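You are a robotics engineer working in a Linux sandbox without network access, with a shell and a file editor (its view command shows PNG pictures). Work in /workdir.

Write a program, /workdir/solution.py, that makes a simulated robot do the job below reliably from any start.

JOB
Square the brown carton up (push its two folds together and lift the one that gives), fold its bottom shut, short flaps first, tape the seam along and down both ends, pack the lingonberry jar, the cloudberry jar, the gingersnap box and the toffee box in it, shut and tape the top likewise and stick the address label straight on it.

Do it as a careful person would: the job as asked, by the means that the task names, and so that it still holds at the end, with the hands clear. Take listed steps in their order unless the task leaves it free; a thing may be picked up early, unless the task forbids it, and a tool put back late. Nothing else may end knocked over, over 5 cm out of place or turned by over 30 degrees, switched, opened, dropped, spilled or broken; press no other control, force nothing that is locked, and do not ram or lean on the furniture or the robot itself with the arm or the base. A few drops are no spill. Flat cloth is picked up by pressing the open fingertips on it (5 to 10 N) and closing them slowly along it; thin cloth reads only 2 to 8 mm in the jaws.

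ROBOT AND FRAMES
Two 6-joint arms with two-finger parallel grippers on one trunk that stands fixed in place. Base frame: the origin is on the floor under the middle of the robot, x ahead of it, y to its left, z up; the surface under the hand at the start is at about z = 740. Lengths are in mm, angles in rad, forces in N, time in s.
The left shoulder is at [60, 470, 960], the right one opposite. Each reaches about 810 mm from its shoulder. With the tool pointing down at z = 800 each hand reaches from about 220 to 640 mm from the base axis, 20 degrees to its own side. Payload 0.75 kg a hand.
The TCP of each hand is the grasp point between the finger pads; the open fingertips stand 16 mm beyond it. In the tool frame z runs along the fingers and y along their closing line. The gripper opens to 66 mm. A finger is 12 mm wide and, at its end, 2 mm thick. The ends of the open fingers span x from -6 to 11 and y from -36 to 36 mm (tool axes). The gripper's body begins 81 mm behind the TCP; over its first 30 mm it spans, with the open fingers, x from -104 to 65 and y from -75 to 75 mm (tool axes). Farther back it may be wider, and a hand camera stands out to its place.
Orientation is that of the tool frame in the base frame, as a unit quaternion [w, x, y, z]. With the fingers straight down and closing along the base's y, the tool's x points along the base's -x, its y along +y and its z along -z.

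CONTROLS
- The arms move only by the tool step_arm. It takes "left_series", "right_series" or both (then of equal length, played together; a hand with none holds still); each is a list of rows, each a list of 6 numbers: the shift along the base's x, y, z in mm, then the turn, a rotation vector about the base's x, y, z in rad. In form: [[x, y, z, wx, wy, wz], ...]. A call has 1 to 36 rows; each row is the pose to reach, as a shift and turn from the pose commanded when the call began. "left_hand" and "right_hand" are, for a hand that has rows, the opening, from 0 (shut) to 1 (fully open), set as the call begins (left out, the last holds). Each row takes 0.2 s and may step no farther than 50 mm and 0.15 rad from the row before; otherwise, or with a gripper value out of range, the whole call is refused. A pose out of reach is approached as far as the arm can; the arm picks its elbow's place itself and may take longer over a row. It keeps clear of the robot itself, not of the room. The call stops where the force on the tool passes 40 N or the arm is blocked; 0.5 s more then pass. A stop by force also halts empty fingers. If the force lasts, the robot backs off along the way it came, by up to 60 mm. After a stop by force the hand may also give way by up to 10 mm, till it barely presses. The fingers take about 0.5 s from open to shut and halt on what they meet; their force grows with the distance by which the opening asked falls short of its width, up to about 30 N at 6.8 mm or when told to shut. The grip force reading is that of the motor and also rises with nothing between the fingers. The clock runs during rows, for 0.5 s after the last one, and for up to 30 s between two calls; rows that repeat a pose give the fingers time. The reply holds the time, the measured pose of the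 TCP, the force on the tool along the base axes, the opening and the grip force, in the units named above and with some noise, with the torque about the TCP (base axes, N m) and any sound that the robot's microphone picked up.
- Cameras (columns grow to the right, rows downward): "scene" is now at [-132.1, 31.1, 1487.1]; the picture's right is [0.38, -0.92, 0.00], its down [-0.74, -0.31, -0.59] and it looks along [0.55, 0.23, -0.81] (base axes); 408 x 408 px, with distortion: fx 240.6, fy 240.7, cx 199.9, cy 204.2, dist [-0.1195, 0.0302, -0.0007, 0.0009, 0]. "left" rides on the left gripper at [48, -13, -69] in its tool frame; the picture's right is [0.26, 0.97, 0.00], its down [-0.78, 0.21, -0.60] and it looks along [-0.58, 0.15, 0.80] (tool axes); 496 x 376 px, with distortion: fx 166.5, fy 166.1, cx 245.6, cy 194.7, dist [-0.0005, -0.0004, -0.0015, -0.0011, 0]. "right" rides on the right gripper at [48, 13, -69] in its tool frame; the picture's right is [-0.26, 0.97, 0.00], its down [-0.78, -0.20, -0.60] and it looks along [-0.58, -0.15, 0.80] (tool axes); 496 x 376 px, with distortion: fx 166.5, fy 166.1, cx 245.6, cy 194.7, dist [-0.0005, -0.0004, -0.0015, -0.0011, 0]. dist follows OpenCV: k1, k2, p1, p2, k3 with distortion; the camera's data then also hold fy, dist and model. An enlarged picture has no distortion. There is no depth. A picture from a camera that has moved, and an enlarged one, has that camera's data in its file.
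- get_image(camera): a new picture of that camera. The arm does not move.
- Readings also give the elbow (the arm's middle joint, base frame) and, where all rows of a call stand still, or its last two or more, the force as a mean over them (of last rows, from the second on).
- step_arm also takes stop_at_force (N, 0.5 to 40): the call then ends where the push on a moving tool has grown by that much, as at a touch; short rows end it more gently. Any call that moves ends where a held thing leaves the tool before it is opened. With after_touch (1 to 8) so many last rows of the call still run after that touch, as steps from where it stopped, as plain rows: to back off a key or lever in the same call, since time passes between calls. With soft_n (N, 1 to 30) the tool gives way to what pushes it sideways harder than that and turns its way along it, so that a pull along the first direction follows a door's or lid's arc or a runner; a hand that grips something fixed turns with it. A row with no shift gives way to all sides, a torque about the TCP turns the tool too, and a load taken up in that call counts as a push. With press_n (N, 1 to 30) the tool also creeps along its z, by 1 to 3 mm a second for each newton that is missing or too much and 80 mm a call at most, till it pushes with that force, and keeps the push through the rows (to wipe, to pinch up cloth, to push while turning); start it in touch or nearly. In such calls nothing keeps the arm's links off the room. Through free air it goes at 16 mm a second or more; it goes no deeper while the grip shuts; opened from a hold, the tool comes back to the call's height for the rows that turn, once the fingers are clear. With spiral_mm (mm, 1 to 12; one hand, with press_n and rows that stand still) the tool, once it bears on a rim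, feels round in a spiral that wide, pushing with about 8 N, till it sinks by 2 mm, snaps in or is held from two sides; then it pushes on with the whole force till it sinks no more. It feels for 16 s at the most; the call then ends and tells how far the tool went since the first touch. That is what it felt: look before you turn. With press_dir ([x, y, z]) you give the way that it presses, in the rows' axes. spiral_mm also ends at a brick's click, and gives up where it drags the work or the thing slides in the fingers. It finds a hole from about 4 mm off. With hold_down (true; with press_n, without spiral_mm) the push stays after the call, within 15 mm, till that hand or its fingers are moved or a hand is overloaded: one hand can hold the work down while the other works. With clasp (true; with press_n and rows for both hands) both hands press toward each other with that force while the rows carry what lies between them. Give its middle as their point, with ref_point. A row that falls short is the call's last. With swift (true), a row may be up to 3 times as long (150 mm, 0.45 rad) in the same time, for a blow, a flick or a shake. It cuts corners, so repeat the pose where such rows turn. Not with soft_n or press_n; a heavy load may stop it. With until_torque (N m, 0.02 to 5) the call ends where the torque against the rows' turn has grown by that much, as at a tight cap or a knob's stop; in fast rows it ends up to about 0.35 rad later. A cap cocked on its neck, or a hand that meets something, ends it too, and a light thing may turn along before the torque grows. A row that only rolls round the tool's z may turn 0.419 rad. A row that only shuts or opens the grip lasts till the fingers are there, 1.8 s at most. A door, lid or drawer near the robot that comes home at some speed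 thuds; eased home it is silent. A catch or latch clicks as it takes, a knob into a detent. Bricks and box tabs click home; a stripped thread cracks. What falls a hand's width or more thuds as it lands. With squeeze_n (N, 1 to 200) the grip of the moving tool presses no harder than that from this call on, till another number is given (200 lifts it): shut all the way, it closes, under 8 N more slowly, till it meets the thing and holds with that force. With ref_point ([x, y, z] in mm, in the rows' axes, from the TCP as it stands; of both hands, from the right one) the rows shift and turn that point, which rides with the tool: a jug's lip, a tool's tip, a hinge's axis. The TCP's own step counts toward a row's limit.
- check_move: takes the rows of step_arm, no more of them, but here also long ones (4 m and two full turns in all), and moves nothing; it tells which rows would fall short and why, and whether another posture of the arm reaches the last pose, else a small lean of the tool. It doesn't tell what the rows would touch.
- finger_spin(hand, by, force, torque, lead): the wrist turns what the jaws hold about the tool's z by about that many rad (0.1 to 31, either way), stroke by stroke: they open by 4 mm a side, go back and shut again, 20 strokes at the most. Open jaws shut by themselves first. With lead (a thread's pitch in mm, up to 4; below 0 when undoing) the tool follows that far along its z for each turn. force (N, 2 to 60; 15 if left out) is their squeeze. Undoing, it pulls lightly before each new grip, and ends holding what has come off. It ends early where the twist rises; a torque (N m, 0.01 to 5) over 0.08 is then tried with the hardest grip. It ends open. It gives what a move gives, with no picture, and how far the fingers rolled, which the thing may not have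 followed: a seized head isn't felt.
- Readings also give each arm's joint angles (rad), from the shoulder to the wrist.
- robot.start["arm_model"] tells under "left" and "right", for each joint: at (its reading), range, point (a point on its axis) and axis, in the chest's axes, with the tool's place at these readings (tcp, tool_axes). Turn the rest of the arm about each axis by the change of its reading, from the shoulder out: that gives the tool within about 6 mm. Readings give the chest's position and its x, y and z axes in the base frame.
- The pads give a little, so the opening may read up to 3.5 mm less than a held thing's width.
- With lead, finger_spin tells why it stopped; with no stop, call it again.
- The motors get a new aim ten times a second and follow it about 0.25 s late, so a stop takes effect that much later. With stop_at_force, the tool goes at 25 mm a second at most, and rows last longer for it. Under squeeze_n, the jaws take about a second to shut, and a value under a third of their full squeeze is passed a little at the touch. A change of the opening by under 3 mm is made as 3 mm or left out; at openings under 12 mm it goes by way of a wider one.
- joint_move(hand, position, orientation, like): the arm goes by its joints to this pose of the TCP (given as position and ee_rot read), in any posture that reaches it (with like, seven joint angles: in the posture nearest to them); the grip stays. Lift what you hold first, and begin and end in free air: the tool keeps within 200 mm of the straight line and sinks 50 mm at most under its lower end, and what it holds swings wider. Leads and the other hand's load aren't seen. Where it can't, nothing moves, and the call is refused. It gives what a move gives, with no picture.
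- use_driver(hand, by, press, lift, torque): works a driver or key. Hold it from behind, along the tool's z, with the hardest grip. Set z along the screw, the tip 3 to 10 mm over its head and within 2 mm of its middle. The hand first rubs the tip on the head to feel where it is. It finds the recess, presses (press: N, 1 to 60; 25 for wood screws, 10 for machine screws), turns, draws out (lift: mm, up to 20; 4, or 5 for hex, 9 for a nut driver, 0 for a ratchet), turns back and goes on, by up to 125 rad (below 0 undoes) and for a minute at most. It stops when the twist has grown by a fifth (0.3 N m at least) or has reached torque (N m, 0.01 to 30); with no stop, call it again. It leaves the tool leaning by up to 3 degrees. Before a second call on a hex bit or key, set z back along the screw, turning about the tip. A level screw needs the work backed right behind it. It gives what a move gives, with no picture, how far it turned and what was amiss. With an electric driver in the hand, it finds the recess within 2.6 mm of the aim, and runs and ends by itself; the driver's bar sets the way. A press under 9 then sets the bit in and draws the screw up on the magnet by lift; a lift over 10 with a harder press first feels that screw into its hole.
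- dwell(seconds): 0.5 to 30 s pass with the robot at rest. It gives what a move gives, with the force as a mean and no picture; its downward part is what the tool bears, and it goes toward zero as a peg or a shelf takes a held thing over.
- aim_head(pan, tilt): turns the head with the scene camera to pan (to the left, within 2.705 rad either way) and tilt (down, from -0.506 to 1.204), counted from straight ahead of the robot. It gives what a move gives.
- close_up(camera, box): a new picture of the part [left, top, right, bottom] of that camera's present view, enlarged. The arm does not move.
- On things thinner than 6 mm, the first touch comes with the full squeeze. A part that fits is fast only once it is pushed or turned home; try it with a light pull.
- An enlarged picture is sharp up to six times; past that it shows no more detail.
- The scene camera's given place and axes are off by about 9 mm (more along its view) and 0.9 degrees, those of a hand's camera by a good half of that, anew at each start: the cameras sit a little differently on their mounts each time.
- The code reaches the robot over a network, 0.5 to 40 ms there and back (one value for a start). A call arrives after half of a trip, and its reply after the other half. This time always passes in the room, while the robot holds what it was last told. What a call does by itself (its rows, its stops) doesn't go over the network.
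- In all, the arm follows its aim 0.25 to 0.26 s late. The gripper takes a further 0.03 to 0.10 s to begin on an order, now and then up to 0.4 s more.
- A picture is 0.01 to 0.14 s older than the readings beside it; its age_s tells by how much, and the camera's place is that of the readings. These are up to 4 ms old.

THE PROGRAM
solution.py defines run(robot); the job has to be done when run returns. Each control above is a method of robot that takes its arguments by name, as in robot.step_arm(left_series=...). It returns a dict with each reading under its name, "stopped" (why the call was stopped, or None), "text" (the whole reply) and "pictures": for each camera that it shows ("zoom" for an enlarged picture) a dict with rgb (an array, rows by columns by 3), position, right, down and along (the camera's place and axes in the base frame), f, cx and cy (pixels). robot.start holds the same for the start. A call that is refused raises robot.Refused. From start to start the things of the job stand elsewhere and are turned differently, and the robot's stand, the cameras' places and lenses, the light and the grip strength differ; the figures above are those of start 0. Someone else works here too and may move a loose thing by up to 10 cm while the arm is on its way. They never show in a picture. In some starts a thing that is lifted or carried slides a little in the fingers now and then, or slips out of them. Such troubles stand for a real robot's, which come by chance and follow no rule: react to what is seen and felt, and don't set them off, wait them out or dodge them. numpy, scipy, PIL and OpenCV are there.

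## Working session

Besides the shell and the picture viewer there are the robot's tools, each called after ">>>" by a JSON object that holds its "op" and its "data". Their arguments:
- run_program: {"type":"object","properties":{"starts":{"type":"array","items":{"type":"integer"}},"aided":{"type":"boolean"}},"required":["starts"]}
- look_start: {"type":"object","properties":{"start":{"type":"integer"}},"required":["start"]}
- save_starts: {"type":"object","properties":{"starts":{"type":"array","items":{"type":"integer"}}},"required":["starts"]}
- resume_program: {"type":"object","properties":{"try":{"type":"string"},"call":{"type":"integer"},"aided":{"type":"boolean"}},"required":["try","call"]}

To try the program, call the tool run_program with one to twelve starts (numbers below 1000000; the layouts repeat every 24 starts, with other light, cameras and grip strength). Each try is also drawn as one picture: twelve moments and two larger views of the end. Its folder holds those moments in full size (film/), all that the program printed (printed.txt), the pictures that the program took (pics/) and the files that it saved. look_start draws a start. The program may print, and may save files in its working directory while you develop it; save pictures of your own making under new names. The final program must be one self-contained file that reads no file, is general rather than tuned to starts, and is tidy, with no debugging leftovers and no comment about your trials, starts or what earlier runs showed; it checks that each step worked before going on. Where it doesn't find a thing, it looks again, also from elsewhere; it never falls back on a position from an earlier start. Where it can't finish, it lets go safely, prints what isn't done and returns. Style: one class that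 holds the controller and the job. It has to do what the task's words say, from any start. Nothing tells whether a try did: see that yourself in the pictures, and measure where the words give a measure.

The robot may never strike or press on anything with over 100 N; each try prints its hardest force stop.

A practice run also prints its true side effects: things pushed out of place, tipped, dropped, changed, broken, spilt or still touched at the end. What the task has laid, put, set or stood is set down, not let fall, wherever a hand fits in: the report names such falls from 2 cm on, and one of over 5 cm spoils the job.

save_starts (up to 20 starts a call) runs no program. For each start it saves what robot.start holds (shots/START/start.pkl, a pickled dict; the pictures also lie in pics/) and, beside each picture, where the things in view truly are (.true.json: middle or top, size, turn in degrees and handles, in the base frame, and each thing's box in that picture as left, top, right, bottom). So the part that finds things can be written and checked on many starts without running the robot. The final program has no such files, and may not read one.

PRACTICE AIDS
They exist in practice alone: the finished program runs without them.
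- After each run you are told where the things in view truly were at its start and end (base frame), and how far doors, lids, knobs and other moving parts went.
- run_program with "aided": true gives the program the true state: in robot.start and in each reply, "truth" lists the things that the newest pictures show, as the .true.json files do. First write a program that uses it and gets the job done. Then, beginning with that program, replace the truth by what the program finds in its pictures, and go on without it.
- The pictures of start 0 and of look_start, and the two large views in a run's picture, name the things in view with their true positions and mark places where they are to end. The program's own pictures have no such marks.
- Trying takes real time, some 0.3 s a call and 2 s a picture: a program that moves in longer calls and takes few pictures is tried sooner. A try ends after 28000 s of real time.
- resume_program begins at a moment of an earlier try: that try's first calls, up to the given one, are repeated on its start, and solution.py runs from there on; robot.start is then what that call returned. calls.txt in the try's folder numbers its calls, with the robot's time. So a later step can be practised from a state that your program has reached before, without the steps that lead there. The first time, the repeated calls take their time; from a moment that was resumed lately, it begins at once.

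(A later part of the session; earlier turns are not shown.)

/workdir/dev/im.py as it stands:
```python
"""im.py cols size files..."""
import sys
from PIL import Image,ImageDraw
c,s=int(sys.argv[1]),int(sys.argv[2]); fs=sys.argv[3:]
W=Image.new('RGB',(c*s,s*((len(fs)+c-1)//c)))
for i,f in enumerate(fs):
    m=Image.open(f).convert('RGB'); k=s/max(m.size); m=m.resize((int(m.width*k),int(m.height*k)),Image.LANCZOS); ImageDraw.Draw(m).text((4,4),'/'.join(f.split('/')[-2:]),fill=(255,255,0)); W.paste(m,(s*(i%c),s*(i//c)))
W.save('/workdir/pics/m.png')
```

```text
truly, at the start (base frame, mm): brown carton middle [307.0, -50.0, 742.0], turned -79.0 degrees; lingonberry jar middle [232.0, 338.0, 781.0], turned 83.0 degrees; brown carton inside top [263.0, -58.0, 813.0], turned -79.0 degrees; cloudberry jar middle [245.0, 447.0, 781.0], turned 83.0 degrees; gingersnap box middle [319.0, 328.0, 768.0], turned 83.0 degrees; toffee box middle [331.0, 437.0, 765.0], turned 83.0 degrees; address label middle [446.0, 340.0, 815.0], turned -113.0 degrees; brown carton left wall middle [301.0, -20.0, 748.0], turned to 2.0 degrees (shut 90.0, open 0.0); brown carton left bottom flap middle [220.0, -35.0, 748.0], turned to 0.0 degrees (shut 90.0, open 0.0); brown carton left top flap middle [382.0, -5.0, 748.0], turned to 0.0 degrees (shut 90.0, open 0.0); brown carton front bottom flap middle [222.0, -66.0, 742.0], turned to 0.0 degrees (shut 90.0, open 0.0); brown carton front top flap middle [392.0, -33.0, 742.0], turned to 0.0 degrees (shut 90.0, open 0.0); brown carton back wall middle [333.0, -187.0, 751.0], turned to 178.0 degrees (shut 90.0, open 0.0); brown carton back bottom flap middle [248.0, -203.0, 751.0], turned to 0.0 degrees (shut 90.0, open 0.0); brown carton back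 top flap middle [418.0, -171.0, 751.0], turned to 0.0 degrees (shut 90.0, open 0.0); preserve board middle [280.0, 388.0, 744.0], turned 83.0 degrees
truly, at the end (base frame, mm): brown carton middle [422.0, -89.0, 792.0], turned -55.0 degrees; cloudberry jar middle [345.0, -147.0, 776.0], turned 59.0 degrees; address label middle [343.0, -142.0, 845.0], turned -146.0 degrees; blue tape gun middle [337.0, -375.0, 769.0], turned 24.0 degrees; preserve board middle [280.0, 388.0, 744.0], turned 83.0 degrees; yellow t-shirt middle [557.0, -569.0, 781.0], its own corners (two of the hem, then the upper outer ends) [[561.0, -633.0, 745.0], [561.0, -580.0, 745.0], [660.0, -549.0, 745.0], [481.0, -626.0, 745.0]], the middle of its top edge [568.0, -504.0, 746.0], 18% lying open; label feeder middle [470.0, 330.0, 777.0], turned -113.0 degrees; washing tub middle [570.0, -577.0, 775.0], turned 0.0 degrees; brown carton right top flap middle [401.0, -187.0, 839.0], turned to 89.9 degrees (shut 90.0, open 0.0); brown carton right wall middle [422.0, -216.0, 792.0], turned to 87.6 degrees (shut 90.0, open 0.0); brown carton back top flap middle [337.0, -155.0, 843.0], turned to 90.2 degrees (shut 90.0, open 0.0)
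truly, parts that move: brown carton left wall turns from 90 (shut) to 0 (open) degrees: 2 at the start, 2 to 135.1 on the way, 87.6 at the end; brown carton left bottom flap turns from 90 (shut) to 0 (open) degrees: 0 at the start, 0 to 155.7 on the way, 89.7 at the end; brown carton left top flap turns from 90 (shut) to 0 (open) degrees: 0 at the start, 0 to 132.4 on the way, 89.9 at the end; brown carton front bottom flap turns from 90 (shut) to 0 (open) degrees: 0 at the start, -7 to 90.4 on the way, 90.1 at the end; brown carton front top flap turns from 90 (shut) to 0 (open) degrees: 0 at the start, -106.6 to 90.7 on the way, 90.2 at the end; brown carton back wall turns from 90 (shut) to 0 (open) degrees: 178 at the start, 45 to 178 on the way, 92.4 at the end; brown carton back bottom flap turns from 90 (shut) to 0 (open) degrees: 0 at the start, -1.6 to 90.5 on the way, 90 at the end; brown carton back top flap turns from 90 (shut) to 0 (open) degrees: 0 at the start, -112.5 to 90.4 on the way, 90.2 at the end
The carton is packed, taped and labelled.

start 279: the program ran to its end; ended at 1149 s after 583 calls; force stops 0; side effects: none; picture: runs/133_start279/film.png
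truly, at the start (base frame, mm): brown carton middle [337.0, -141.0, 742.0], turned -82.0 degrees; lingonberry jar middle [389.0, 210.0, 781.0], turned -84.0 degrees; brown carton inside top [293.0, -147.0, 813.0], turned -82.0 degrees; cloudberry jar middle [401.0, 101.0, 781.0], turned -84.0 degrees; gingersnap box middle [303.0, 201.0, 768.0], turned -84.0 degrees; toffee box middle [315.0, 91.0, 765.0], turned -84.0 degrees; address label middle [519.0, 170.0, 815.0], turned -92.0 degrees; preserve board middle [353.0, 151.0, 744.0], turned -84.0 degrees; brown carton left wall middle [333.0, -111.0, 748.0], turned to 2.0 degrees (shut 90.0, open 0.0); brown carton left bottom flap middle [251.0, -122.0, 748.0], turned to 0.0 degrees (shut 90.0, open 0.0); brown carton left top flap middle [415.0, -100.0, 748.0], turned to 0.0 degrees (shut 90.0, open 0.0); brown carton front bottom flap middle [252.0, -153.0, 742.0], turned to 0.0 degrees (shut 90.0, open 0.0); brown carton front top flap middle [423.0, -129.0, 742.0], turned to 0.0 degrees (shut 90.0, open 0.0); label feeder middle [545.0, 169.0, 777.0], turned -92.0 degrees; brown carton back wall middle [356.0, -280.0, 751.0], turned to 178.0 degrees (shut 90.0, open 0.0); brown carton back bottom flap middle [270.0, -291.0, 751.0], turned to 0.0 degrees (shut 90.0, open 0.0)
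truly, at the end (base frame, mm): brown carton middle [408.0, -83.0, 792.0], turned -54.0 degrees; lingonberry jar middle [331.0, -145.0, 776.0], turned -150.0 degrees; address label middle [327.0, -138.0, 845.0], turned -144.0 degrees; blue tape gun middle [407.0, -473.0, 769.0], turned 7.0 degrees; brown carton right top flap middle [389.0, -181.0, 839.0], turned to 90.0 degrees (shut 90.0, open 0.0); brown carton right wall middle [411.0, -210.0, 792.0], turned to 88.0 degrees (shut 90.0, open 0.0); brown carton back top flap middle [323.0, -150.0, 843.0], turned to 90.3 degrees (shut 90.0, open 0.0)
truly, parts that move: brown carton left wall turns from 90 (shut) to 0 (open) degrees: 2 at the start, 2 to 135.1 on the way, 88 at the end; brown carton left bottom flap turns from 90 (shut) to 0 (open) degrees: 0 at the start, 0 to 152.1 on the way, 89.7 at the end; brown carton left top flap turns from 90 (shut) to 0 (open) degrees: 0 at the start, 0 to 135.5 on the way, 90 at the end; brown carton front bottom flap turns from 90 (shut) to 0 (open) degrees: 0 at the start, -1.5 to 90.5 on the way, 90 at the end; brown carton front top flap turns from 90 (shut) to 0 (open) degrees: 0 at the start, -101.6 to 90.8 on the way, 90.2 at the end; brown carton back wall turns from 90 (shut) to 0 (open) degrees: 178 at the start, 45 to 178 on the way, 92 at the end; brown carton back bottom flap turns from 90 (shut) to 0 (open) degrees: 0 at the start, -1.5 to 90.6 on the way, 90 at the end; brown carton back top flap turns from 90 (shut) to 0 (open) degrees: 0 at the start, -113.9 to 90.5 on the way, 90.3 at the end
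The carton is packed, taped and labelled.

start 281: the program ran to its end; ended at 1209 s after 612 calls; force stops 1, the hardest at 40 N; side effects: none; picture: runs/133_start281/film.png
truly, at the start (base frame, mm): brown carton middle [320.0, -175.0, 742.0], turned -73.0 degrees; lingonberry jar middle [326.0, 196.0, 781.0], turned -87.0 degrees; brown carton inside top [277.0, -189.0, 813.0], turned -73.0 degrees; cloudberry jar middle [331.0, 86.0, 781.0], turned -87.0 degrees; gingersnap box middle [239.0, 192.0, 768.0], turned -87.0 degrees; toffee box middle [244.0, 83.0, 765.0], turned -87.0 degrees; address label middle [446.0, 111.0, 815.0], turned -115.0 degrees; brown carton left top flap middle [389.0, -122.0, 748.0], turned to 0.0 degrees (shut 90.0, open 0.0); brown carton left wall middle [311.0, -147.0, 748.0], turned to 2.0 degrees (shut 90.0, open 0.0); brown carton front top flap middle [402.0, -150.0, 742.0], turned to 0.0 degrees (shut 90.0, open 0.0); brown carton back wall middle [361.0, -309.0, 751.0], turned to 178.0 degrees (shut 90.0, open 0.0); brown carton back top flap middle [444.0, -283.0, 751.0], turned to 0.0 degrees (shut 90.0, open 0.0); brown carton left bottom flap middle [232.0, -171.0, 748.0], turned to 0.0 degrees (shut 90.0, open 0.0); brown carton front bottom flap middle [237.0, -201.0, 742.0], turned to 0.0 degrees (shut 90.0, open 0.0); brown carton back bottom flap middle [279.0, -335.0, 751.0], turned to 0.0 degrees (shut 90.0, open 0.0); label feeder middle [470.0, 100.0, 777.0], turned -115.0 degrees
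truly, at the end (base frame, mm): brown carton middle [412.0, -83.0, 792.0], turned -55.0 degrees; cloudberry jar middle [331.0, -145.0, 776.0], turned -35.0 degrees; address label middle [329.0, -135.0, 845.0], turned -145.0 degrees; blue tape gun middle [353.0, -564.0, 769.0], turned 20.0 degrees; brown carton right top flap middle [391.0, -181.0, 839.0], turned to 90.0 degrees (shut 90.0, open 0.0); brown carton right wall middle [412.0, -210.0, 792.0], turned to 87.5 degrees (shut 90.0, open 0.0); brown carton back top flap middle [326.0, -149.0, 843.0], turned to 90.3 degrees (shut 90.0, open 0.0)
truly, parts that move: brown carton left top flap turns from 90 (shut) to 0 (open) degrees: 0 at the start, 0 to 131.4 on the way, 90 at the end; brown carton left wall turns from 90 (shut) to 0 (open) degrees: 2 at the start, 2 to 135.1 on the way, 87.5 at the end; brown carton front top flap turns from 90 (shut) to 0 (open) degrees: 0 at the start, -105.1 to 90.7 on the way, 90.2 at the end; brown carton back wall turns from 90 (shut) to 0 (open) degrees: 178 at the start, 45 to 178 on the way, 92.5 at the end; brown carton back top flap turns from 90 (shut) to 0 (open) degrees: 0 at the start, -110.8 to 90.4 on the way, 90.3 at the end; brown carton left bottom flap turns from 90 (shut) to 0 (open) degrees: 0 at the start, 0 to 153.1 on the way, 89.7 at the end; brown carton front bottom flap turns from 90 (shut) to 0 (open) degrees: 0 at the start, -1 to 90.5 on the way, 90 at the end; brown carton back bottom flap turns from 90 (shut) to 0 (open) degrees: 0 at the start, -1.4 to 90.5 on the way, 90 at the end
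The carton is packed, taped and labelled.

start 283: the program ran to its end; ended at 1153 s after 605 calls; force stops 0; side effects: none; picture: runs/133_start283/film.png
truly, at the start (base frame, mm): brown carton middle [380.0, 26.0, 742.0], turned -79.0 degrees; lingonberry jar middle [318.0, 361.0, 781.0], turned -88.0 degrees; brown carton inside top [336.0, 17.0, 813.0], turned -79.0 degrees; cloudberry jar middle [322.0, 251.0, 781.0], turned -88.0 degrees; gingersnap box middle [232.0, 358.0, 768.0], turned -88.0 degrees; toffee box middle [235.0, 248.0, 765.0], turned -88.0 degrees; address label middle [467.0, 262.0, 815.0], turned -111.0 degrees; brown carton left bottom flap middle [293.0, 39.0, 748.0], turned to 0.0 degrees (shut 90.0, open 0.0); brown carton front bottom flap middle [295.0, 9.0, 742.0], turned to 0.0 degrees (shut 90.0, open 0.0); brown carton left wall middle [374.0, 55.0, 748.0], turned to 2.0 degrees (shut 90.0, open 0.0); brown carton back bottom flap middle [323.0, -128.0, 751.0], turned to 0.0 degrees (shut 90.0, open 0.0); brown carton back wall middle [407.0, -111.0, 751.0], turned to 178.0 degrees (shut 90.0, open 0.0); brown carton left top flap middle [455.0, 71.0, 748.0], turned to 0.0 degrees (shut 90.0, open 0.0); brown carton front top flap middle [465.0, 43.0, 742.0], turned to 0.0 degrees (shut 90.0, open 0.0); preserve board middle [278.0, 304.0, 744.0], turned -88.0 degrees; brown carton back top flap middle [492.0, -95.0, 751.0], turned to 0.0 degrees (shut 90.0, open 0.0)
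truly, at the end (base frame, mm): brown carton middle [391.0, -77.0, 792.0], turned -57.0 degrees; lingonberry jar middle [317.0, -131.0, 776.0], turned -103.0 degrees; address label middle [307.0, -127.0, 845.0], turned -147.0 degrees; blue tape gun middle [377.0, -438.0, 769.0], turned 14.0 degrees; preserve board middle [278.0, 304.0, 744.0], turned -88.0 degrees; brown carton right top flap middle [367.0, -175.0, 839.0], turned to 89.9 degrees (shut 90.0, open 0.0); brown carton right wall middle [388.0, -204.0, 792.0], turned to 87.3 degrees (shut 90.0, open 0.0); yellow t-shirt middle [607.0, -619.0, 781.0], its own corners (two of the hem, then the upper outer ends) [[611.0, -683.0, 745.0], [611.0, -630.0, 745.0], [711.0, -598.0, 745.0], [532.0, -676.0, 745.0]], the middle of its top edge [619.0, -553.0, 746.0], 18% lying open
truly, parts that move: brown carton left bottom flap turns from 90 (shut) to 0 (open) degrees: 0 at the start, 0 to 151.6 on the way, 89.7 at the end; brown carton front bottom flap turns from 90 (shut) to 0 (open) degrees: 0 at the start, -1.7 to 90.4 on the way, 90 at the end; brown carton left wall turns from 90 (shut) to 0 (open) degrees: 2 at the start, 2 to 135.1 on the way, 87.3 at the end; brown carton back bottom flap turns from 90 (shut) to 0 (open) degrees: 0 at the start, -1.5 to 90.5 on the way, 90 at the end; brown carton back wall turns from 90 (shut) to 0 (open) degrees: 178 at the start, 45 to 178 on the way, 92.7 at the end; brown carton left top flap turns from 90 (shut) to 0 (open) degrees: 0 at the start, -3.6 to 132.2 on the way, 89.9 at the end; brown carton front top flap turns from 90 (shut) to 0 (open) degrees: 0 at the start, -101.6 to 90.7 on the way, 90.2 at the end; brown carton back top flap turns from 90 (shut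) to 0 (open) degrees: 0 at the start, -113.9 to 90.4 on the way, 90.2 at the end
The carton is packed, taped and labelled.

start 285: the program ran to its end; ended at 1202 s after 603 calls; force stops 0; side effects: none; picture: runs/133_start285/film.png
truly, at the start (base frame, mm): brown carton middle [487.0, -205.0, 742.0], turned -75.0 degrees; lingonberry jar middle [483.0, 163.0, 781.0], turned -97.0 degrees; brown carton inside top [444.0, -216.0, 813.0], turned -75.0 degrees; cloudberry jar middle [469.0, 54.0, 781.0], turned -97.0 degrees; gingersnap box middle [397.0, 174.0, 768.0], turned -97.0 degrees; toffee box middle [383.0, 65.0, 765.0], turned -97.0 degrees; address label middle [592.0, 36.0, 815.0], turned -81.0 degrees; preserve board middle [435.0, 114.0, 744.0], turned -97.0 degrees; label feeder middle [618.0, 40.0, 777.0], turned -81.0 degrees; brown carton left bottom flap middle [400.0, -197.0, 748.0], turned to 0.0 degrees (shut 90.0, open 0.0); brown carton front bottom flap middle [403.0, -227.0, 742.0], turned to 0.0 degrees (shut 90.0, open 0.0); brown carton left wall middle [479.0, -176.0, 748.0], turned to 2.0 degrees (shut 90.0, open 0.0); brown carton back bottom flap middle [439.0, -362.0, 751.0], turned to 0.0 degrees (shut 90.0, open 0.0); brown carton back wall middle [522.0, -340.0, 751.0], turned to 178.0 degrees (shut 90.0, open 0.0); brown carton left top flap middle [559.0, -155.0, 748.0], turned to 0.0 degrees (shut 90.0, open 0.0); brown carton front top flap middle [570.0, -183.0, 742.0], turned to 0.0 degrees (shut 90.0, open 0.0)
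truly, at the end (base frame, mm): brown carton middle [439.0, -97.0, 792.0], turned -53.0 degrees; lingonberry jar middle [363.0, -160.0, 776.0], turned -143.0 degrees; address label middle [360.0, -157.0, 845.0], turned -144.0 degrees; blue tape gun middle [487.0, -534.0, 769.0], turned 6.0 degrees; brown carton right top flap middle [423.0, -197.0, 839.0], turned to 89.9 degrees (shut 90.0, open 0.0); brown carton back top flap middle [357.0, -168.0, 843.0], turned to 90.2 degrees (shut 90.0, open 0.0); brown carton right wall middle [446.0, -224.0, 792.0], turned to 87.2 degrees (shut 90.0, open 0.0); brown carton back wall middle [329.0, -190.0, 792.0], turned to 92.8 degrees (shut 90.0, open 0.0)
truly, parts that move: brown carton left bottom flap turns from 90 (shut) to 0 (open) degrees: 0 at the start, 0 to 157.4 on the way, 89.7 at the end; brown carton front bottom flap turns from 90 (shut) to 0 (open) degrees: 0 at the start, 0 to 90.4 on the way, 90 at the end; brown carton left wall turns from 90 (shut) to 0 (open) degrees: 2 at the start, 2 to 135.1 on the way, 87.2 at the end; brown carton back bottom flap turns from 90 (shut) to 0 (open) degrees: 0 at the start, -1.9 to 90.4 on the way, 90 at the end; brown carton back wall turns from 90 (shut) to 0 (open) degrees: 178 at the start, 45 to 178 on the way, 92.8 at the end; brown carton left top flap turns from 90 (shut) to 0 (open) degrees: 0 at the start, 0 to 135.5 on the way, 89.9 at the end; brown carton front top flap turns from 90 (shut) to 0 (open) degrees: 0 at the start, -104.5 to 90.7 on the way, 90.2 at the end; brown carton back top flap turns from 90 (shut) to 0 (open) degrees: 0 at the start, -111.3 to 90.5 on the way, 90.2 at the end
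The carton is packed, taped and labelled.

start 287: the program ran to its end; ended at 1142 s after 610 calls; force stops 0; side effects: none; picture: runs/133_start287/film.png
truly, at the start (base frame, mm): brown carton middle [467.0, -70.0, 742.0], turned -73.0 degrees; lingonberry jar middle [378.0, 345.0, 781.0], turned -89.0 degrees; brown carton inside top [424.0, -83.0, 813.0], turned -73.0 degrees; cloudberry jar middle [380.0, 235.0, 781.0], turned -89.0 degrees; gingersnap box middle [291.0, 343.0, 768.0], turned -89.0 degrees; toffee box middle [293.0, 233.0, 765.0], turned -89.0 degrees; address label middle [497.0, 199.0, 815.0], turned -103.0 degrees; brown carton left bottom flap middle [379.0, -65.0, 748.0], turned to 0.0 degrees (shut 90.0, open 0.0); brown carton front bottom flap middle [384.0, -95.0, 742.0], turned to 0.0 degrees (shut 90.0, open 0.0); brown carton left wall middle [458.0, -41.0, 748.0], turned to 2.0 degrees (shut 90.0, open 0.0); brown carton back bottom flap middle [425.0, -229.0, 751.0], turned to 0.0 degrees (shut 90.0, open 0.0); brown carton left top flap middle [537.0, -17.0, 748.0], turned to 0.0 degrees (shut 90.0, open 0.0); preserve board middle [337.0, 289.0, 744.0], turned -89.0 degrees; brown carton front top flap middle [549.0, -44.0, 742.0], turned to 0.0 degrees (shut 90.0, open 0.0); brown carton back wall middle [508.0, -203.0, 751.0], turned to 178.0 degrees (shut 90.0, open 0.0); label feeder middle [522.0, 193.0, 777.0], turned -103.0 degrees
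truly, at the end (base frame, mm): brown carton middle [389.0, -78.0, 792.0], turned -56.0 degrees; lingonberry jar middle [316.0, -130.0, 776.0], turned -93.0 degrees; address label middle [306.0, -129.0, 845.0], turned -147.0 degrees; blue tape gun middle [477.0, -403.0, 769.0], turned 12.0 degrees; preserve board middle [337.0, 289.0, 744.0], turned -89.0 degrees; brown carton right top flap middle [366.0, -175.0, 839.0], turned to 90.0 degrees (shut 90.0, open 0.0); brown carton right wall middle [387.0, -204.0, 792.0], turned to 87.8 degrees (shut 90.0, open 0.0)
truly, parts that move: brown carton left bottom flap turns from 90 (shut) to 0 (open) degrees: 0 at the start, -3.7 to 153.6 on the way, 89.7 at the end; brown carton front bottom flap turns from 90 (shut) to 0 (open) degrees: 0 at the start, -2.2 to 90.4 on the way, 90 at the end; brown carton left wall turns from 90 (shut) to 0 (open) degrees: 2 at the start, 2 to 135.1 on the way, 87.8 at the end; brown carton back bottom flap turns from 90 (shut) to 0 (open) degrees: 0 at the start, -1.8 to 90.5 on the way, 90 at the end; brown carton left top flap turns from 90 (shut) to 0 (open) degrees: 0 at the start, 0 to 135.8 on the way, 90 at the end; brown carton front top flap turns from 90 (shut) to 0 (open) degrees: 0 at the start, -106.2 to 90.8 on the way, 90.2 at the end; brown carton back wall turns from 90 (shut) to 0 (open) degrees: 178 at the start, 45 to 178 on the way, 92.2 at the end; brown carton back top flap turns from 90 (shut) to 0 (open) degrees: 0 at the start, -112.3 to 90.4 on the way, 90.3 at the end
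The carton is packed, taped and labelled.
```

View /workdir/runs/133_start275/film.png

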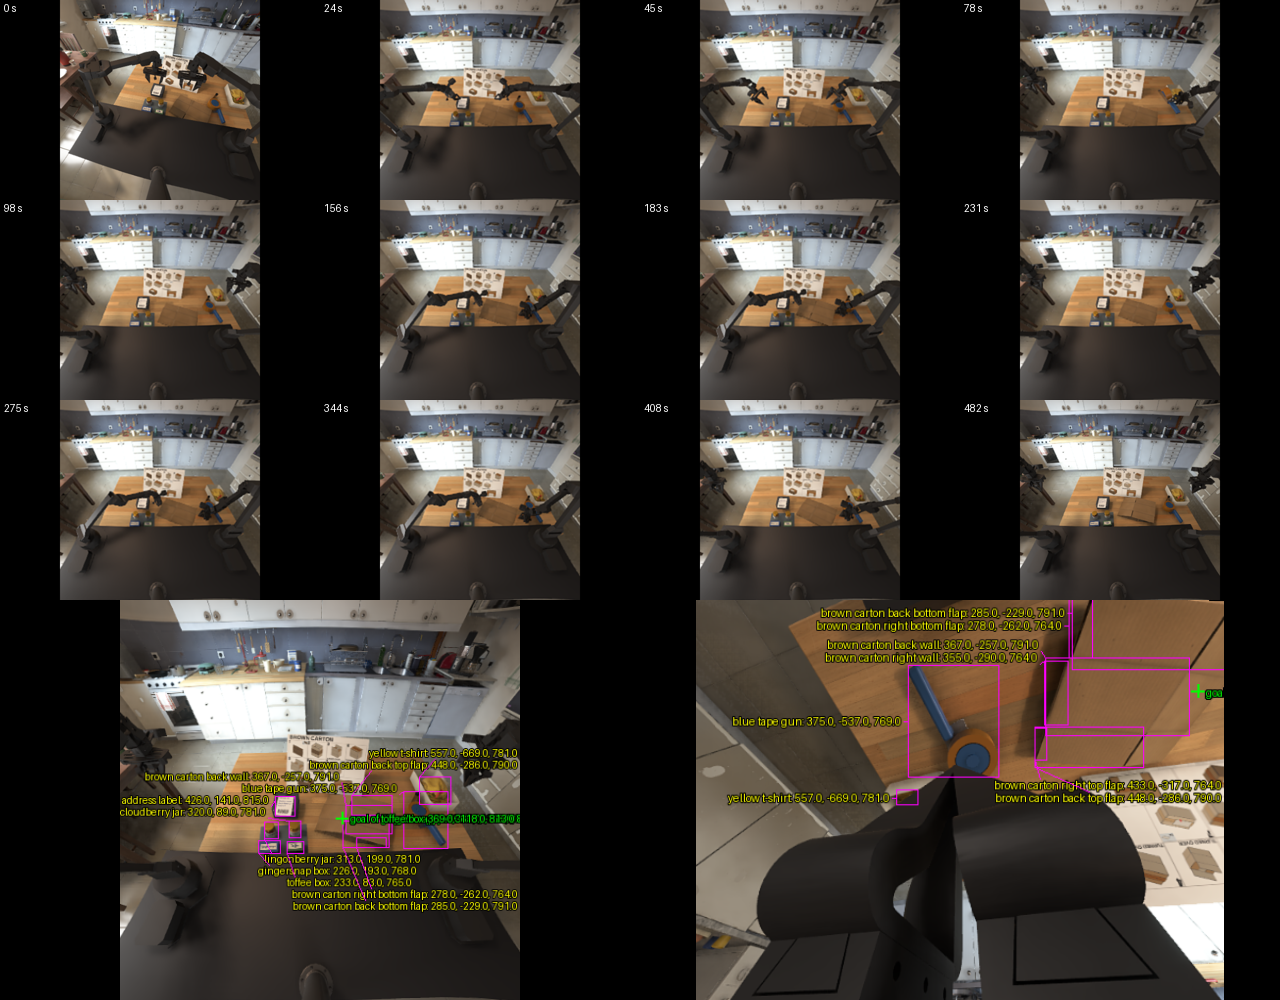

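```bash
cd /workdir; sed -n 71,158p dev/c5_job.py; sed -n 133,156p dev/c4_shape.py; sed -n 227,242p dev/c4_shape.py; cat runs/133_start275/printed.txt; ls runs/133_start275 runs/133_start275/pics | grep -v json | tr '\n' ' '
```

```text
    def slide(self, paths):
        """Press the fingertips on a thing, and slide it over the table."""
        level = self.touch_down({h: relative(self.carton['floor'], path[1]) for h, path in paths.items()})
        self.follow({h: [raised(pose, level[h] - 1.5) for pose in path[2:]] for h, path in paths.items()}, stride=7, press_n=8, press_dir=[0, 0, -1])
        self.rise(paths, 65)
        for hand in paths:
            self.take_in(hand, 1.0)

    # ---------------------------------------------------------- squaring it up

    def squaring(self):
        """Where the flat carton is to be squared up, and how far it is shoved meanwhile."""
        if 'flat' not in self.places:
            self.places['flat'] = self.squaring_place(self.carton)[1]
        if self.places['flat'] is None:
            raise Failed('there is no room to square the carton up')
        return self.places['flat']

    def drag(self):
        goal = self.squaring()[0]
        _, paths, starts = self.pick('drag the carton', self.drag_ways(self.carton, goal), 66)
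        self.go_to_carton(starts, 66)
        self.slide(paths)
        self.leave_carton(goal, self.carton)

    def square_up(self):
        before, lean = self.carton, self.carton['lean']
        shove = self.squaring()[1] if lean < FLAT else 0
        keys, paths, starts = self.pick('square the carton up', self.square_ways(self.carton, shove), 0)
        self.go_to_carton(starts, 0)
        if lean >= FLAT:
            self.touch_down({'left': raised(relative(self.carton['floor'], paths['left'][1]), -1)})
            self.follow({'right': paths['right'][1:2]})
        elif self.lift_fold(shove, keys, (7.8, 6.5, 9.0)[self.tries['square_up', None] % 3 - 1]):
            lean = 60
        else:
            return self.leave_carton(before, *leaning(before))
        self.bend_over(shove, keys, lean)
        self.leave_carton(squared(before, shove), *leaning(before))

    def lift_fold(self, shove, keys, height):
        """Push the flat carton's folds together, the right one at this height, and lift it; says whether it came up."""
        def at(lean, squeeze, sink=2.5):
            return {h: raised(self.at_fold(h, lean, squeeze, shove, *keys[h]), level[h] - sink * (h == 'left')) for h in HANDS}

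        level = dict.fromkeys(HANDS, 0.0)
        level = self.touch_down({h: raised(pose, -(pose[0] + pose[1] @ HEEL)[2]) for h, pose in at(2, -12).items()})
        lean = math.degrees((height - 2) / 140)
        self.work([at(lean, -12)], stride=1)
        self.settle('right', within=0.7)
        self.work([{'left': at(lean, 0)['left']}], stride=4)
        self.slack['left'] *= 0.3       # its joints' friction holds the left hand, and would add to the force that is read
        pressed, flat = 0.0, None
        for squeeze in range(5, 56, 3):
            gentle = self.press([at(lean + 0.24 * max(0.0, pressed - 5), squeeze)], 4, rest=1)
            pressed = self.reach_across() - 340 + squeeze
            if pressed > 8:
                flat = flat or self.reach_across()
                if self.reach_across() < flat - 3:
                    break
                if pressed > 40 or not gentle:
                    self.call('dwell', seconds=3)
                    break
        self.press([at(22, 0.7 * squeeze), at(35, 0.35 * squeeze)], 6)
        if self.has_opened():
            self.work([at(48, 4), at(60, 2, 0)], stride=6)
            return True
        if self.reach_across() > 334:
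            self.press([at(22, 0.4 * squeeze), at(4, 0.4 * squeeze), at(4, -14)], 6)
        else:
            self.rise(['right'], 30)
            self.work([at(45, -12)], stride=6)
        self.rise(HANDS, 60)
        return False

    def bend_over(self, shove, keys, lean):
        """Take the carton well past square, so that it is about square when it has sprung back."""
        def at(*leans):
            return [{h: self.at_fold(h, a, 2 * (a < 85), shove, *keys[h]) for h in HANDS} for a in leans]

        self.work(at(*[a for a in (20, 35, 48, 60, 70, 80, 88, 95, 102, 110, 120) if a > min(lean, 119)]), stride=6)
        for lean in (130, 138, 146):
            if not self.press(at(lean), 6):
                break
        self.work(at(lean - 12, 110, 100, 89), stride=8)
        self.work([{h: (p + vec(SIDE[h] * 14, 0, 6), r) for h, (p, r) in at(88)[0].items()}])

    # ------------------------------------------------------ carrying the carton

    @staticmethod
    def at_fold(hand, lean, squeeze, shove, across, dip, skew):
        """The left fingertips stop the left fold, and the right ones push the right fold up along its arc, while both
        shove the carton to the right. Past square, it rocks up on its right lower edge between them."""
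        rock = np.interp(lean, (108, 150), (0, 34))
        along, out = (vec(cos(a), 0, sin(a)) for a in (lean - rock, lean - rock + 90))
        if hand == 'left':
            dip = np.interp(lean, (30, 80, 90, 112, 150), (dip, 42, 42, 37, 15))
            point = vec(min(0, 1.3 * squeeze) - np.interp(lean, (45, 88), (200, 202)), 0, 10.5 * cos(dip))
            if lean > 88:
                point = 200 * vec(-cos(rock), 0, sin(rock)) + 11 * along + 0.5 * out + 4 * UP
        else:
            dip, skew = np.interp(lean, (10, 30), (dip, 55)), np.interp(lean, (20, 80), (skew, 0))
            point = 140 * along + vec(-squeeze, 0, 2)
            if lean > 88:
                point = np.interp(lean, (115, 135), (140, 130)) * along + 3 * out + 4 * UP
        return reaching(vec(100 + np.interp(lean, (30, 80), (0, shove)), across, 0) + point, facing(hand, dip, -SIDE[hand] * skew), TOE)

    @staticmethod
    def on_flat(hand, x, dip, skew):
        return reaching(vec(x, 0, np.interp(x, (-100, 40), (7, 12))), facing(hand, dip, skew), HEEL)

    @staticmethod
    def drag_ways(self, carton, goal):
        """Fingertips press on the flat carton and drag it; it takes both hands to turn it."""
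        frames = [relative(carton['floor'], between(carton['floor'], goal['floor'], t)) for t in np.linspace(0, 1, 5)]
        spots = {'left': (-40, -80), 'right': (160, 110)} if abs(yaw_of(frames[-1])) > 5 else {'right': (80,)}
        frames = frames if len(spots) == 2 else [(position, np.eye(3)) for position, _ in frames]
        keys = {h: list(itertools.product(own, (70, 55, 45), (0, 25, 50, -25))) for h, own in spots.items()}
        return self.ways_of_each(carton, keys, lambda h, *key: [within(f, self.on_flat(h, *key)) for f in frames])

    def square_ways(self, carton, shove):
        def ways(across):
            keys = {h: [(across, d, s) for s in (0, 20, 38) for d in dips] for h, dips in (('left', (66, 62)), ('right', (55, 62)))}
            return self.ways_of_each(carton, keys, lambda h, *key: [self.at_fold(h, *s, shove, *key) for s in stations])

        stations = [(carton['lean'], -14)] + [s for s in ((10, 8), (30, 5), (80, 2), (110, 0), (130, 0), (146, 0)) if s[0] > carton['lean']]
        return tuple(map(ways, (0, -25, 25)))

Not done: square the carton up, shut and tape the bottom, pack the gingersnap box, pack the toffee box, pack the lingonberry jar, pack the cloudberry jar, shut and tape the top, stick the label on.
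runs/133_start275: calls.txt film film.png pics printed.txt solution.py  runs/133_start275/pics: 000_left.png 000_right.png 000_scene.png 003_scene.png 004_zoom.png 005_zoom.png 006_zoom.png 007_zoom.png 010_left.png 011_right.png 013_left.png 014_right.png 017_left.png 018_right.png 020_left.png 021_right.png 024_left.png 025_right.png 028_left.png 029_right.png 031_left.png 032_right.png 036_left.png 037_right.png 041_left.png 042_right.png 046_zoom.png 047_zoom.png 048_zoom.png 049_zoom.png 050_zoom.png 054_right.png 056_right.png 057_zoom.png 064_right.png 066_right.png 077_zoom.png 078_zoom.png 081_zoom.png 094_zoom.png 096_zoom.png 129_zoom.png 134_zoom.png 136_zoom.png 154_zoom.png 160_zoom.png 162_zoom.png 194_zoom.png 199_zoom.png 201_zoom.png 213_zoom.png 219_zoom.png 247_zoom.png 255_zoom.png 261_zoom.png 290_zoom.png 298_zoom.png 303_zoom.png 332_zoom.png 343_zoom.png 
```

View /workdir/runs/133_start269/film.png

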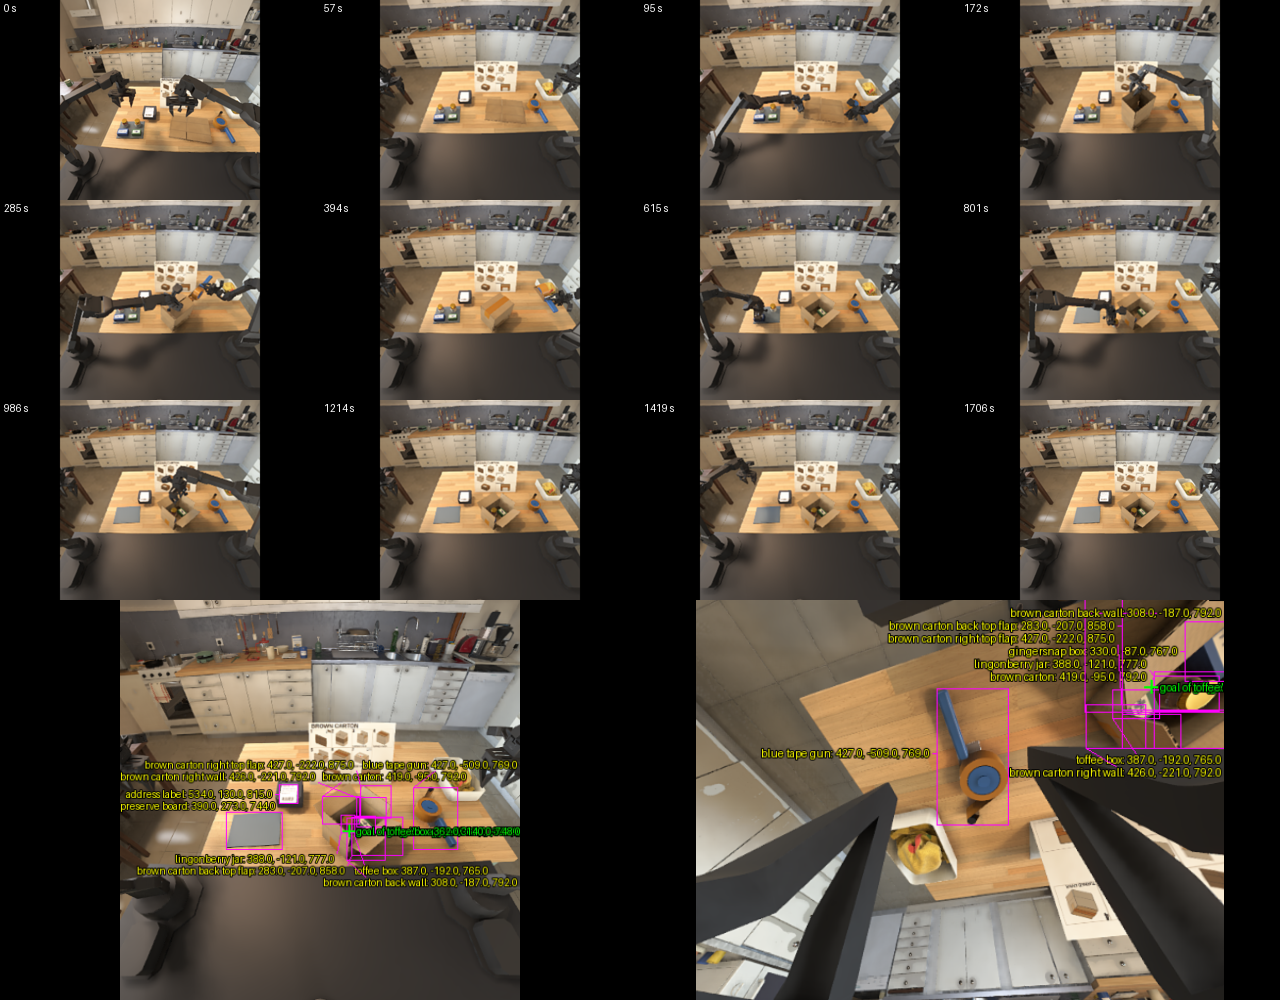

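```bash
cd /workdir; ls runs/133_start269/pics | grep -v json | sed -n '95,175p' | tr '\n' ' '; sed -n 96,157p dev/c8_look.py
```

```text
1111_zoom.png 1112_zoom.png 1113_zoom.png 1115_left.png 1117_left.png 1119_left.png 1122_left.png 1124_left.png 1126_left.png 1128_left.png 1131_right.png 1133_right.png 1135_right.png 1137_right.png 1139_right.png 1141_right.png 117_zoom.png 120_zoom.png 129_zoom.png 132_zoom.png 141_zoom.png 144_zoom.png 159_zoom.png 160_zoom.png 163_right.png 164_zoom.png 167_right.png 168_zoom.png 173_right.png 179_zoom.png 184_right.png 185_zoom.png 223_right.png 238_right.png 243_right.png 252_zoom.png 253_zoom.png 254_zoom.png 257_right.png 263_zoom.png 288_zoom.png 290_zoom.png 299_zoom.png 301_zoom.png 309_zoom.png 311_zoom.png 318_zoom.png 319_zoom.png 321_left.png 323_left.png 337_zoom.png 339_right.png 341_right.png 347_zoom.png 354_right.png 357_zoom.png 358_zoom.png 360_left.png 362_left.png 374_zoom.png 376_right.png 378_right.png 384_zoom.png 389_right.png 391_zoom.png 392_zoom.png 394_left.png 396_left.png 407_zoom.png 409_right.png 411_right.png 417_zoom.png 425_zoom.png 426_zoom.png 427_zoom.png 428_zoom.png 429_zoom.png 430_zoom.png 431_zoom.png 432_zoom.png 435_left.png     def seek(self, view, name, frame, reach):
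        """The score and frame of a thing near a frame; a jar isn't sought where the other one stands."""
        twin = self.things.get(ITEMS[5 - ITEMS.index(name)]) if 'jar' in name else None
        if twin:
            lid = project(view, moved(twin, circle(0, 0, 33, 25))[:, :3]).clip(-2000, 2000).astype(np.int32)
            view = {**view, 'layers': {}, **{k: cv2.fillConvexPoly(view[k].copy(), lid, (0, 0, 0)) for k in ('colours', 'edges')}}
        if name in self.fallen:
            return self.align([(view, marks_of_fallen_jar((view['position'] - frame[0]) @ frame[1]))], frame, reach, 12)
        marks = marks_of_flipped_gun() if is_flipped(frame) else marks_of(name)
        return self.align([(view, marks)], frame, reach, 0 if 'jar' in name else min(90, 6 + reach / 3))

    def resting(self, view, name, frame):
        """An item's frame, moved along the line of sight till the item rests on the table or on the board."""
        level = TABLE + 8 * (gaps(vec(*frame[0][:2], TABLE + 4)[None, None], self.world['board'])[0] < 0)
        return on_level(view, project(view, frame[0]), level + SIZES[name][1 if name in self.fallen else 2] / 2)[0], frame[1]

    def see(self, name):
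        """Look for a thing where it was, then farther round, and then with the hands, which also see a jar that has fallen over."""
        def views():
            for width, reach in ((260, 15), (600, 150), (1400, 600)):
                yield self.look(old[0], width + 2 * size), old[0], reach, False
            for view, spot in self.views_from_above(old[0]):
                for fallen in (False, True)[:1 + ('jar' in name)]:
                    yield view, spot, 170, fallen
            self.park(*HANDS)

        old = self.things.get(name) or (vec(450, 0, TABLE + THINGS[name][0]), rz(THINGS[name][1]))
        size, fixtures = np.abs(marks_of(name)[0][:, :2]).max(), self.world.get('tub', []) + self.world.get('leaflet', [])
        for view, middle, reach, fallen in views():
            self.fallen = self.fallen - {name} | ({name} if fallen else set())
            turns = [rz(yaw) for yaw in range(0, 1 + 340 * fallen, 24)] + [rz(180), rx(180), ry(180)] * (name == 'gun' and reach > 150)
            found = sorted((self.seek(view, name, (middle, old[1] @ turned), reach) for turned in turns), key=lambda f: -f[0])
            if name in ITEMS:
                found = [(score, self.resting(view, name, frame)) for score, frame in found]
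            if reach > 15:
                view = view if reach == 170 else self.look(found[0][1][0], 260 + 2 * size)
                found = [self.seek(view, name, frame, 12) for _, frame in found]
            score, frame = max(found, key=lambda f: f[0])
            self.note_thing(name, 'see%d' % reach + 'f' * fallen, view, score, frame)
            least = 0.35 if fallen else 0.38 if reach == 15 and np.linalg.norm(frame[0] - old[0]) < 8 else 0.45
            if score > least and gaps(frame[0][None, None], fixtures)[0] > 15:
                return self.set_thing(name, frame)
        self.fallen.discard(name)
        raise Failed(f'the {name} is not to be seen')

    def confirm(self, name, hand=None, shift=0.0):
        """With a hand near a thing, check that it still is where it was seen; gives the small shift that is left."""
        old, score = self.things[name], 0.0
        if hand:
            view = self.look_by(hand)
            score, frame = self.seek(view, name, old, 10)
            self.note_thing(name, 'confirm', view, score, frame)
            if score > 0.4:
                return frame[0] - old[0]
            if self.seek(view, name, old, 110)[0] > max(0.45, score + 0.1):
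                raise Failed(f'the {name} has been moved')
        view = self.look(old[0], 400)
        there, elsewhere = (self.seek(view, name, old, reach)[0] for reach in (10, 120))
        if max(score, there) < 0.28 or elsewhere > max(0.4, there + 0.1):
            raise Failed(f'the {name} is no longer where it was seen')
        return shift
```

```bash
cd /workdir/dev; P=../runs/133_start269/pics; ls $P | grep -v json | sort -n | awk -F_ '$1>425 && $1<520' | tr '\n' ' '; sed -n '436,470p' ../runs/133_start269/calls.txt | tr '\n' ';'
```

```text
426_zoom.png 427_zoom.png 428_zoom.png 429_zoom.png 430_zoom.png 431_zoom.png 432_zoom.png 435_left.png 437_left.png 440_right.png 443_left.png 446_right.png 449_left.png 452_right.png 456_left.png 459_right.png 462_left.png 465_right.png 468_left.png 469_zoom.png 470_zoom.png 472_left.png 474_left.png 486_zoom.png 488_left.png 490_left.png 502_zoom.png 504_left.png 506_left.png 518_zoom.png 436 805.3 s step_arm;437 809.0 s step_arm;438 809.0 s close_up;439 813.4 s step_arm;440 813.4 s get_image;441 814.4 s step_arm;442 814.4 s get_image;443 816.1 s step_arm;444 818.1 s step_arm;445 820.2 s step_arm;446 821.1 s step_arm;447 822.8 s step_arm;448 824.1 s step_arm;449 825.5 s step_arm;450 826.6 s step_arm;451 828.1 s step_arm;452 830.2 s step_arm;453 834.0 s step_arm;454 834.0 s close_up;455 838.5 s step_arm;456 838.5 s get_image;457 839.4 s step_arm;458 839.4 s get_image;459 841.2 s step_arm;460 843.1 s step_arm;461 845.2 s step_arm;462 846.2 s step_arm;463 847.9 s step_arm;464 849.2 s step_arm;465 850.3 s step_arm;466 851.8 s step_arm;467 853.9 s step_arm;468 857.7 s step_arm;469 857.7 s close_up;470 862.8 s step_arm;
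```

```bash
cd /workdir/dev; P=../runs/133_start269/pics; python3 im.py 4 380 $P/409_right.png $P/411_right.png $P/417_zoom.png $P/425_zoom.png $P/428_zoom.png $P/429_zoom.png $P/430_zoom.png $P/431_zoom.png $P/432_zoom.png $P/435_left.png $P/440_right.png $P/446_right.png
```

```text
(no output)
```

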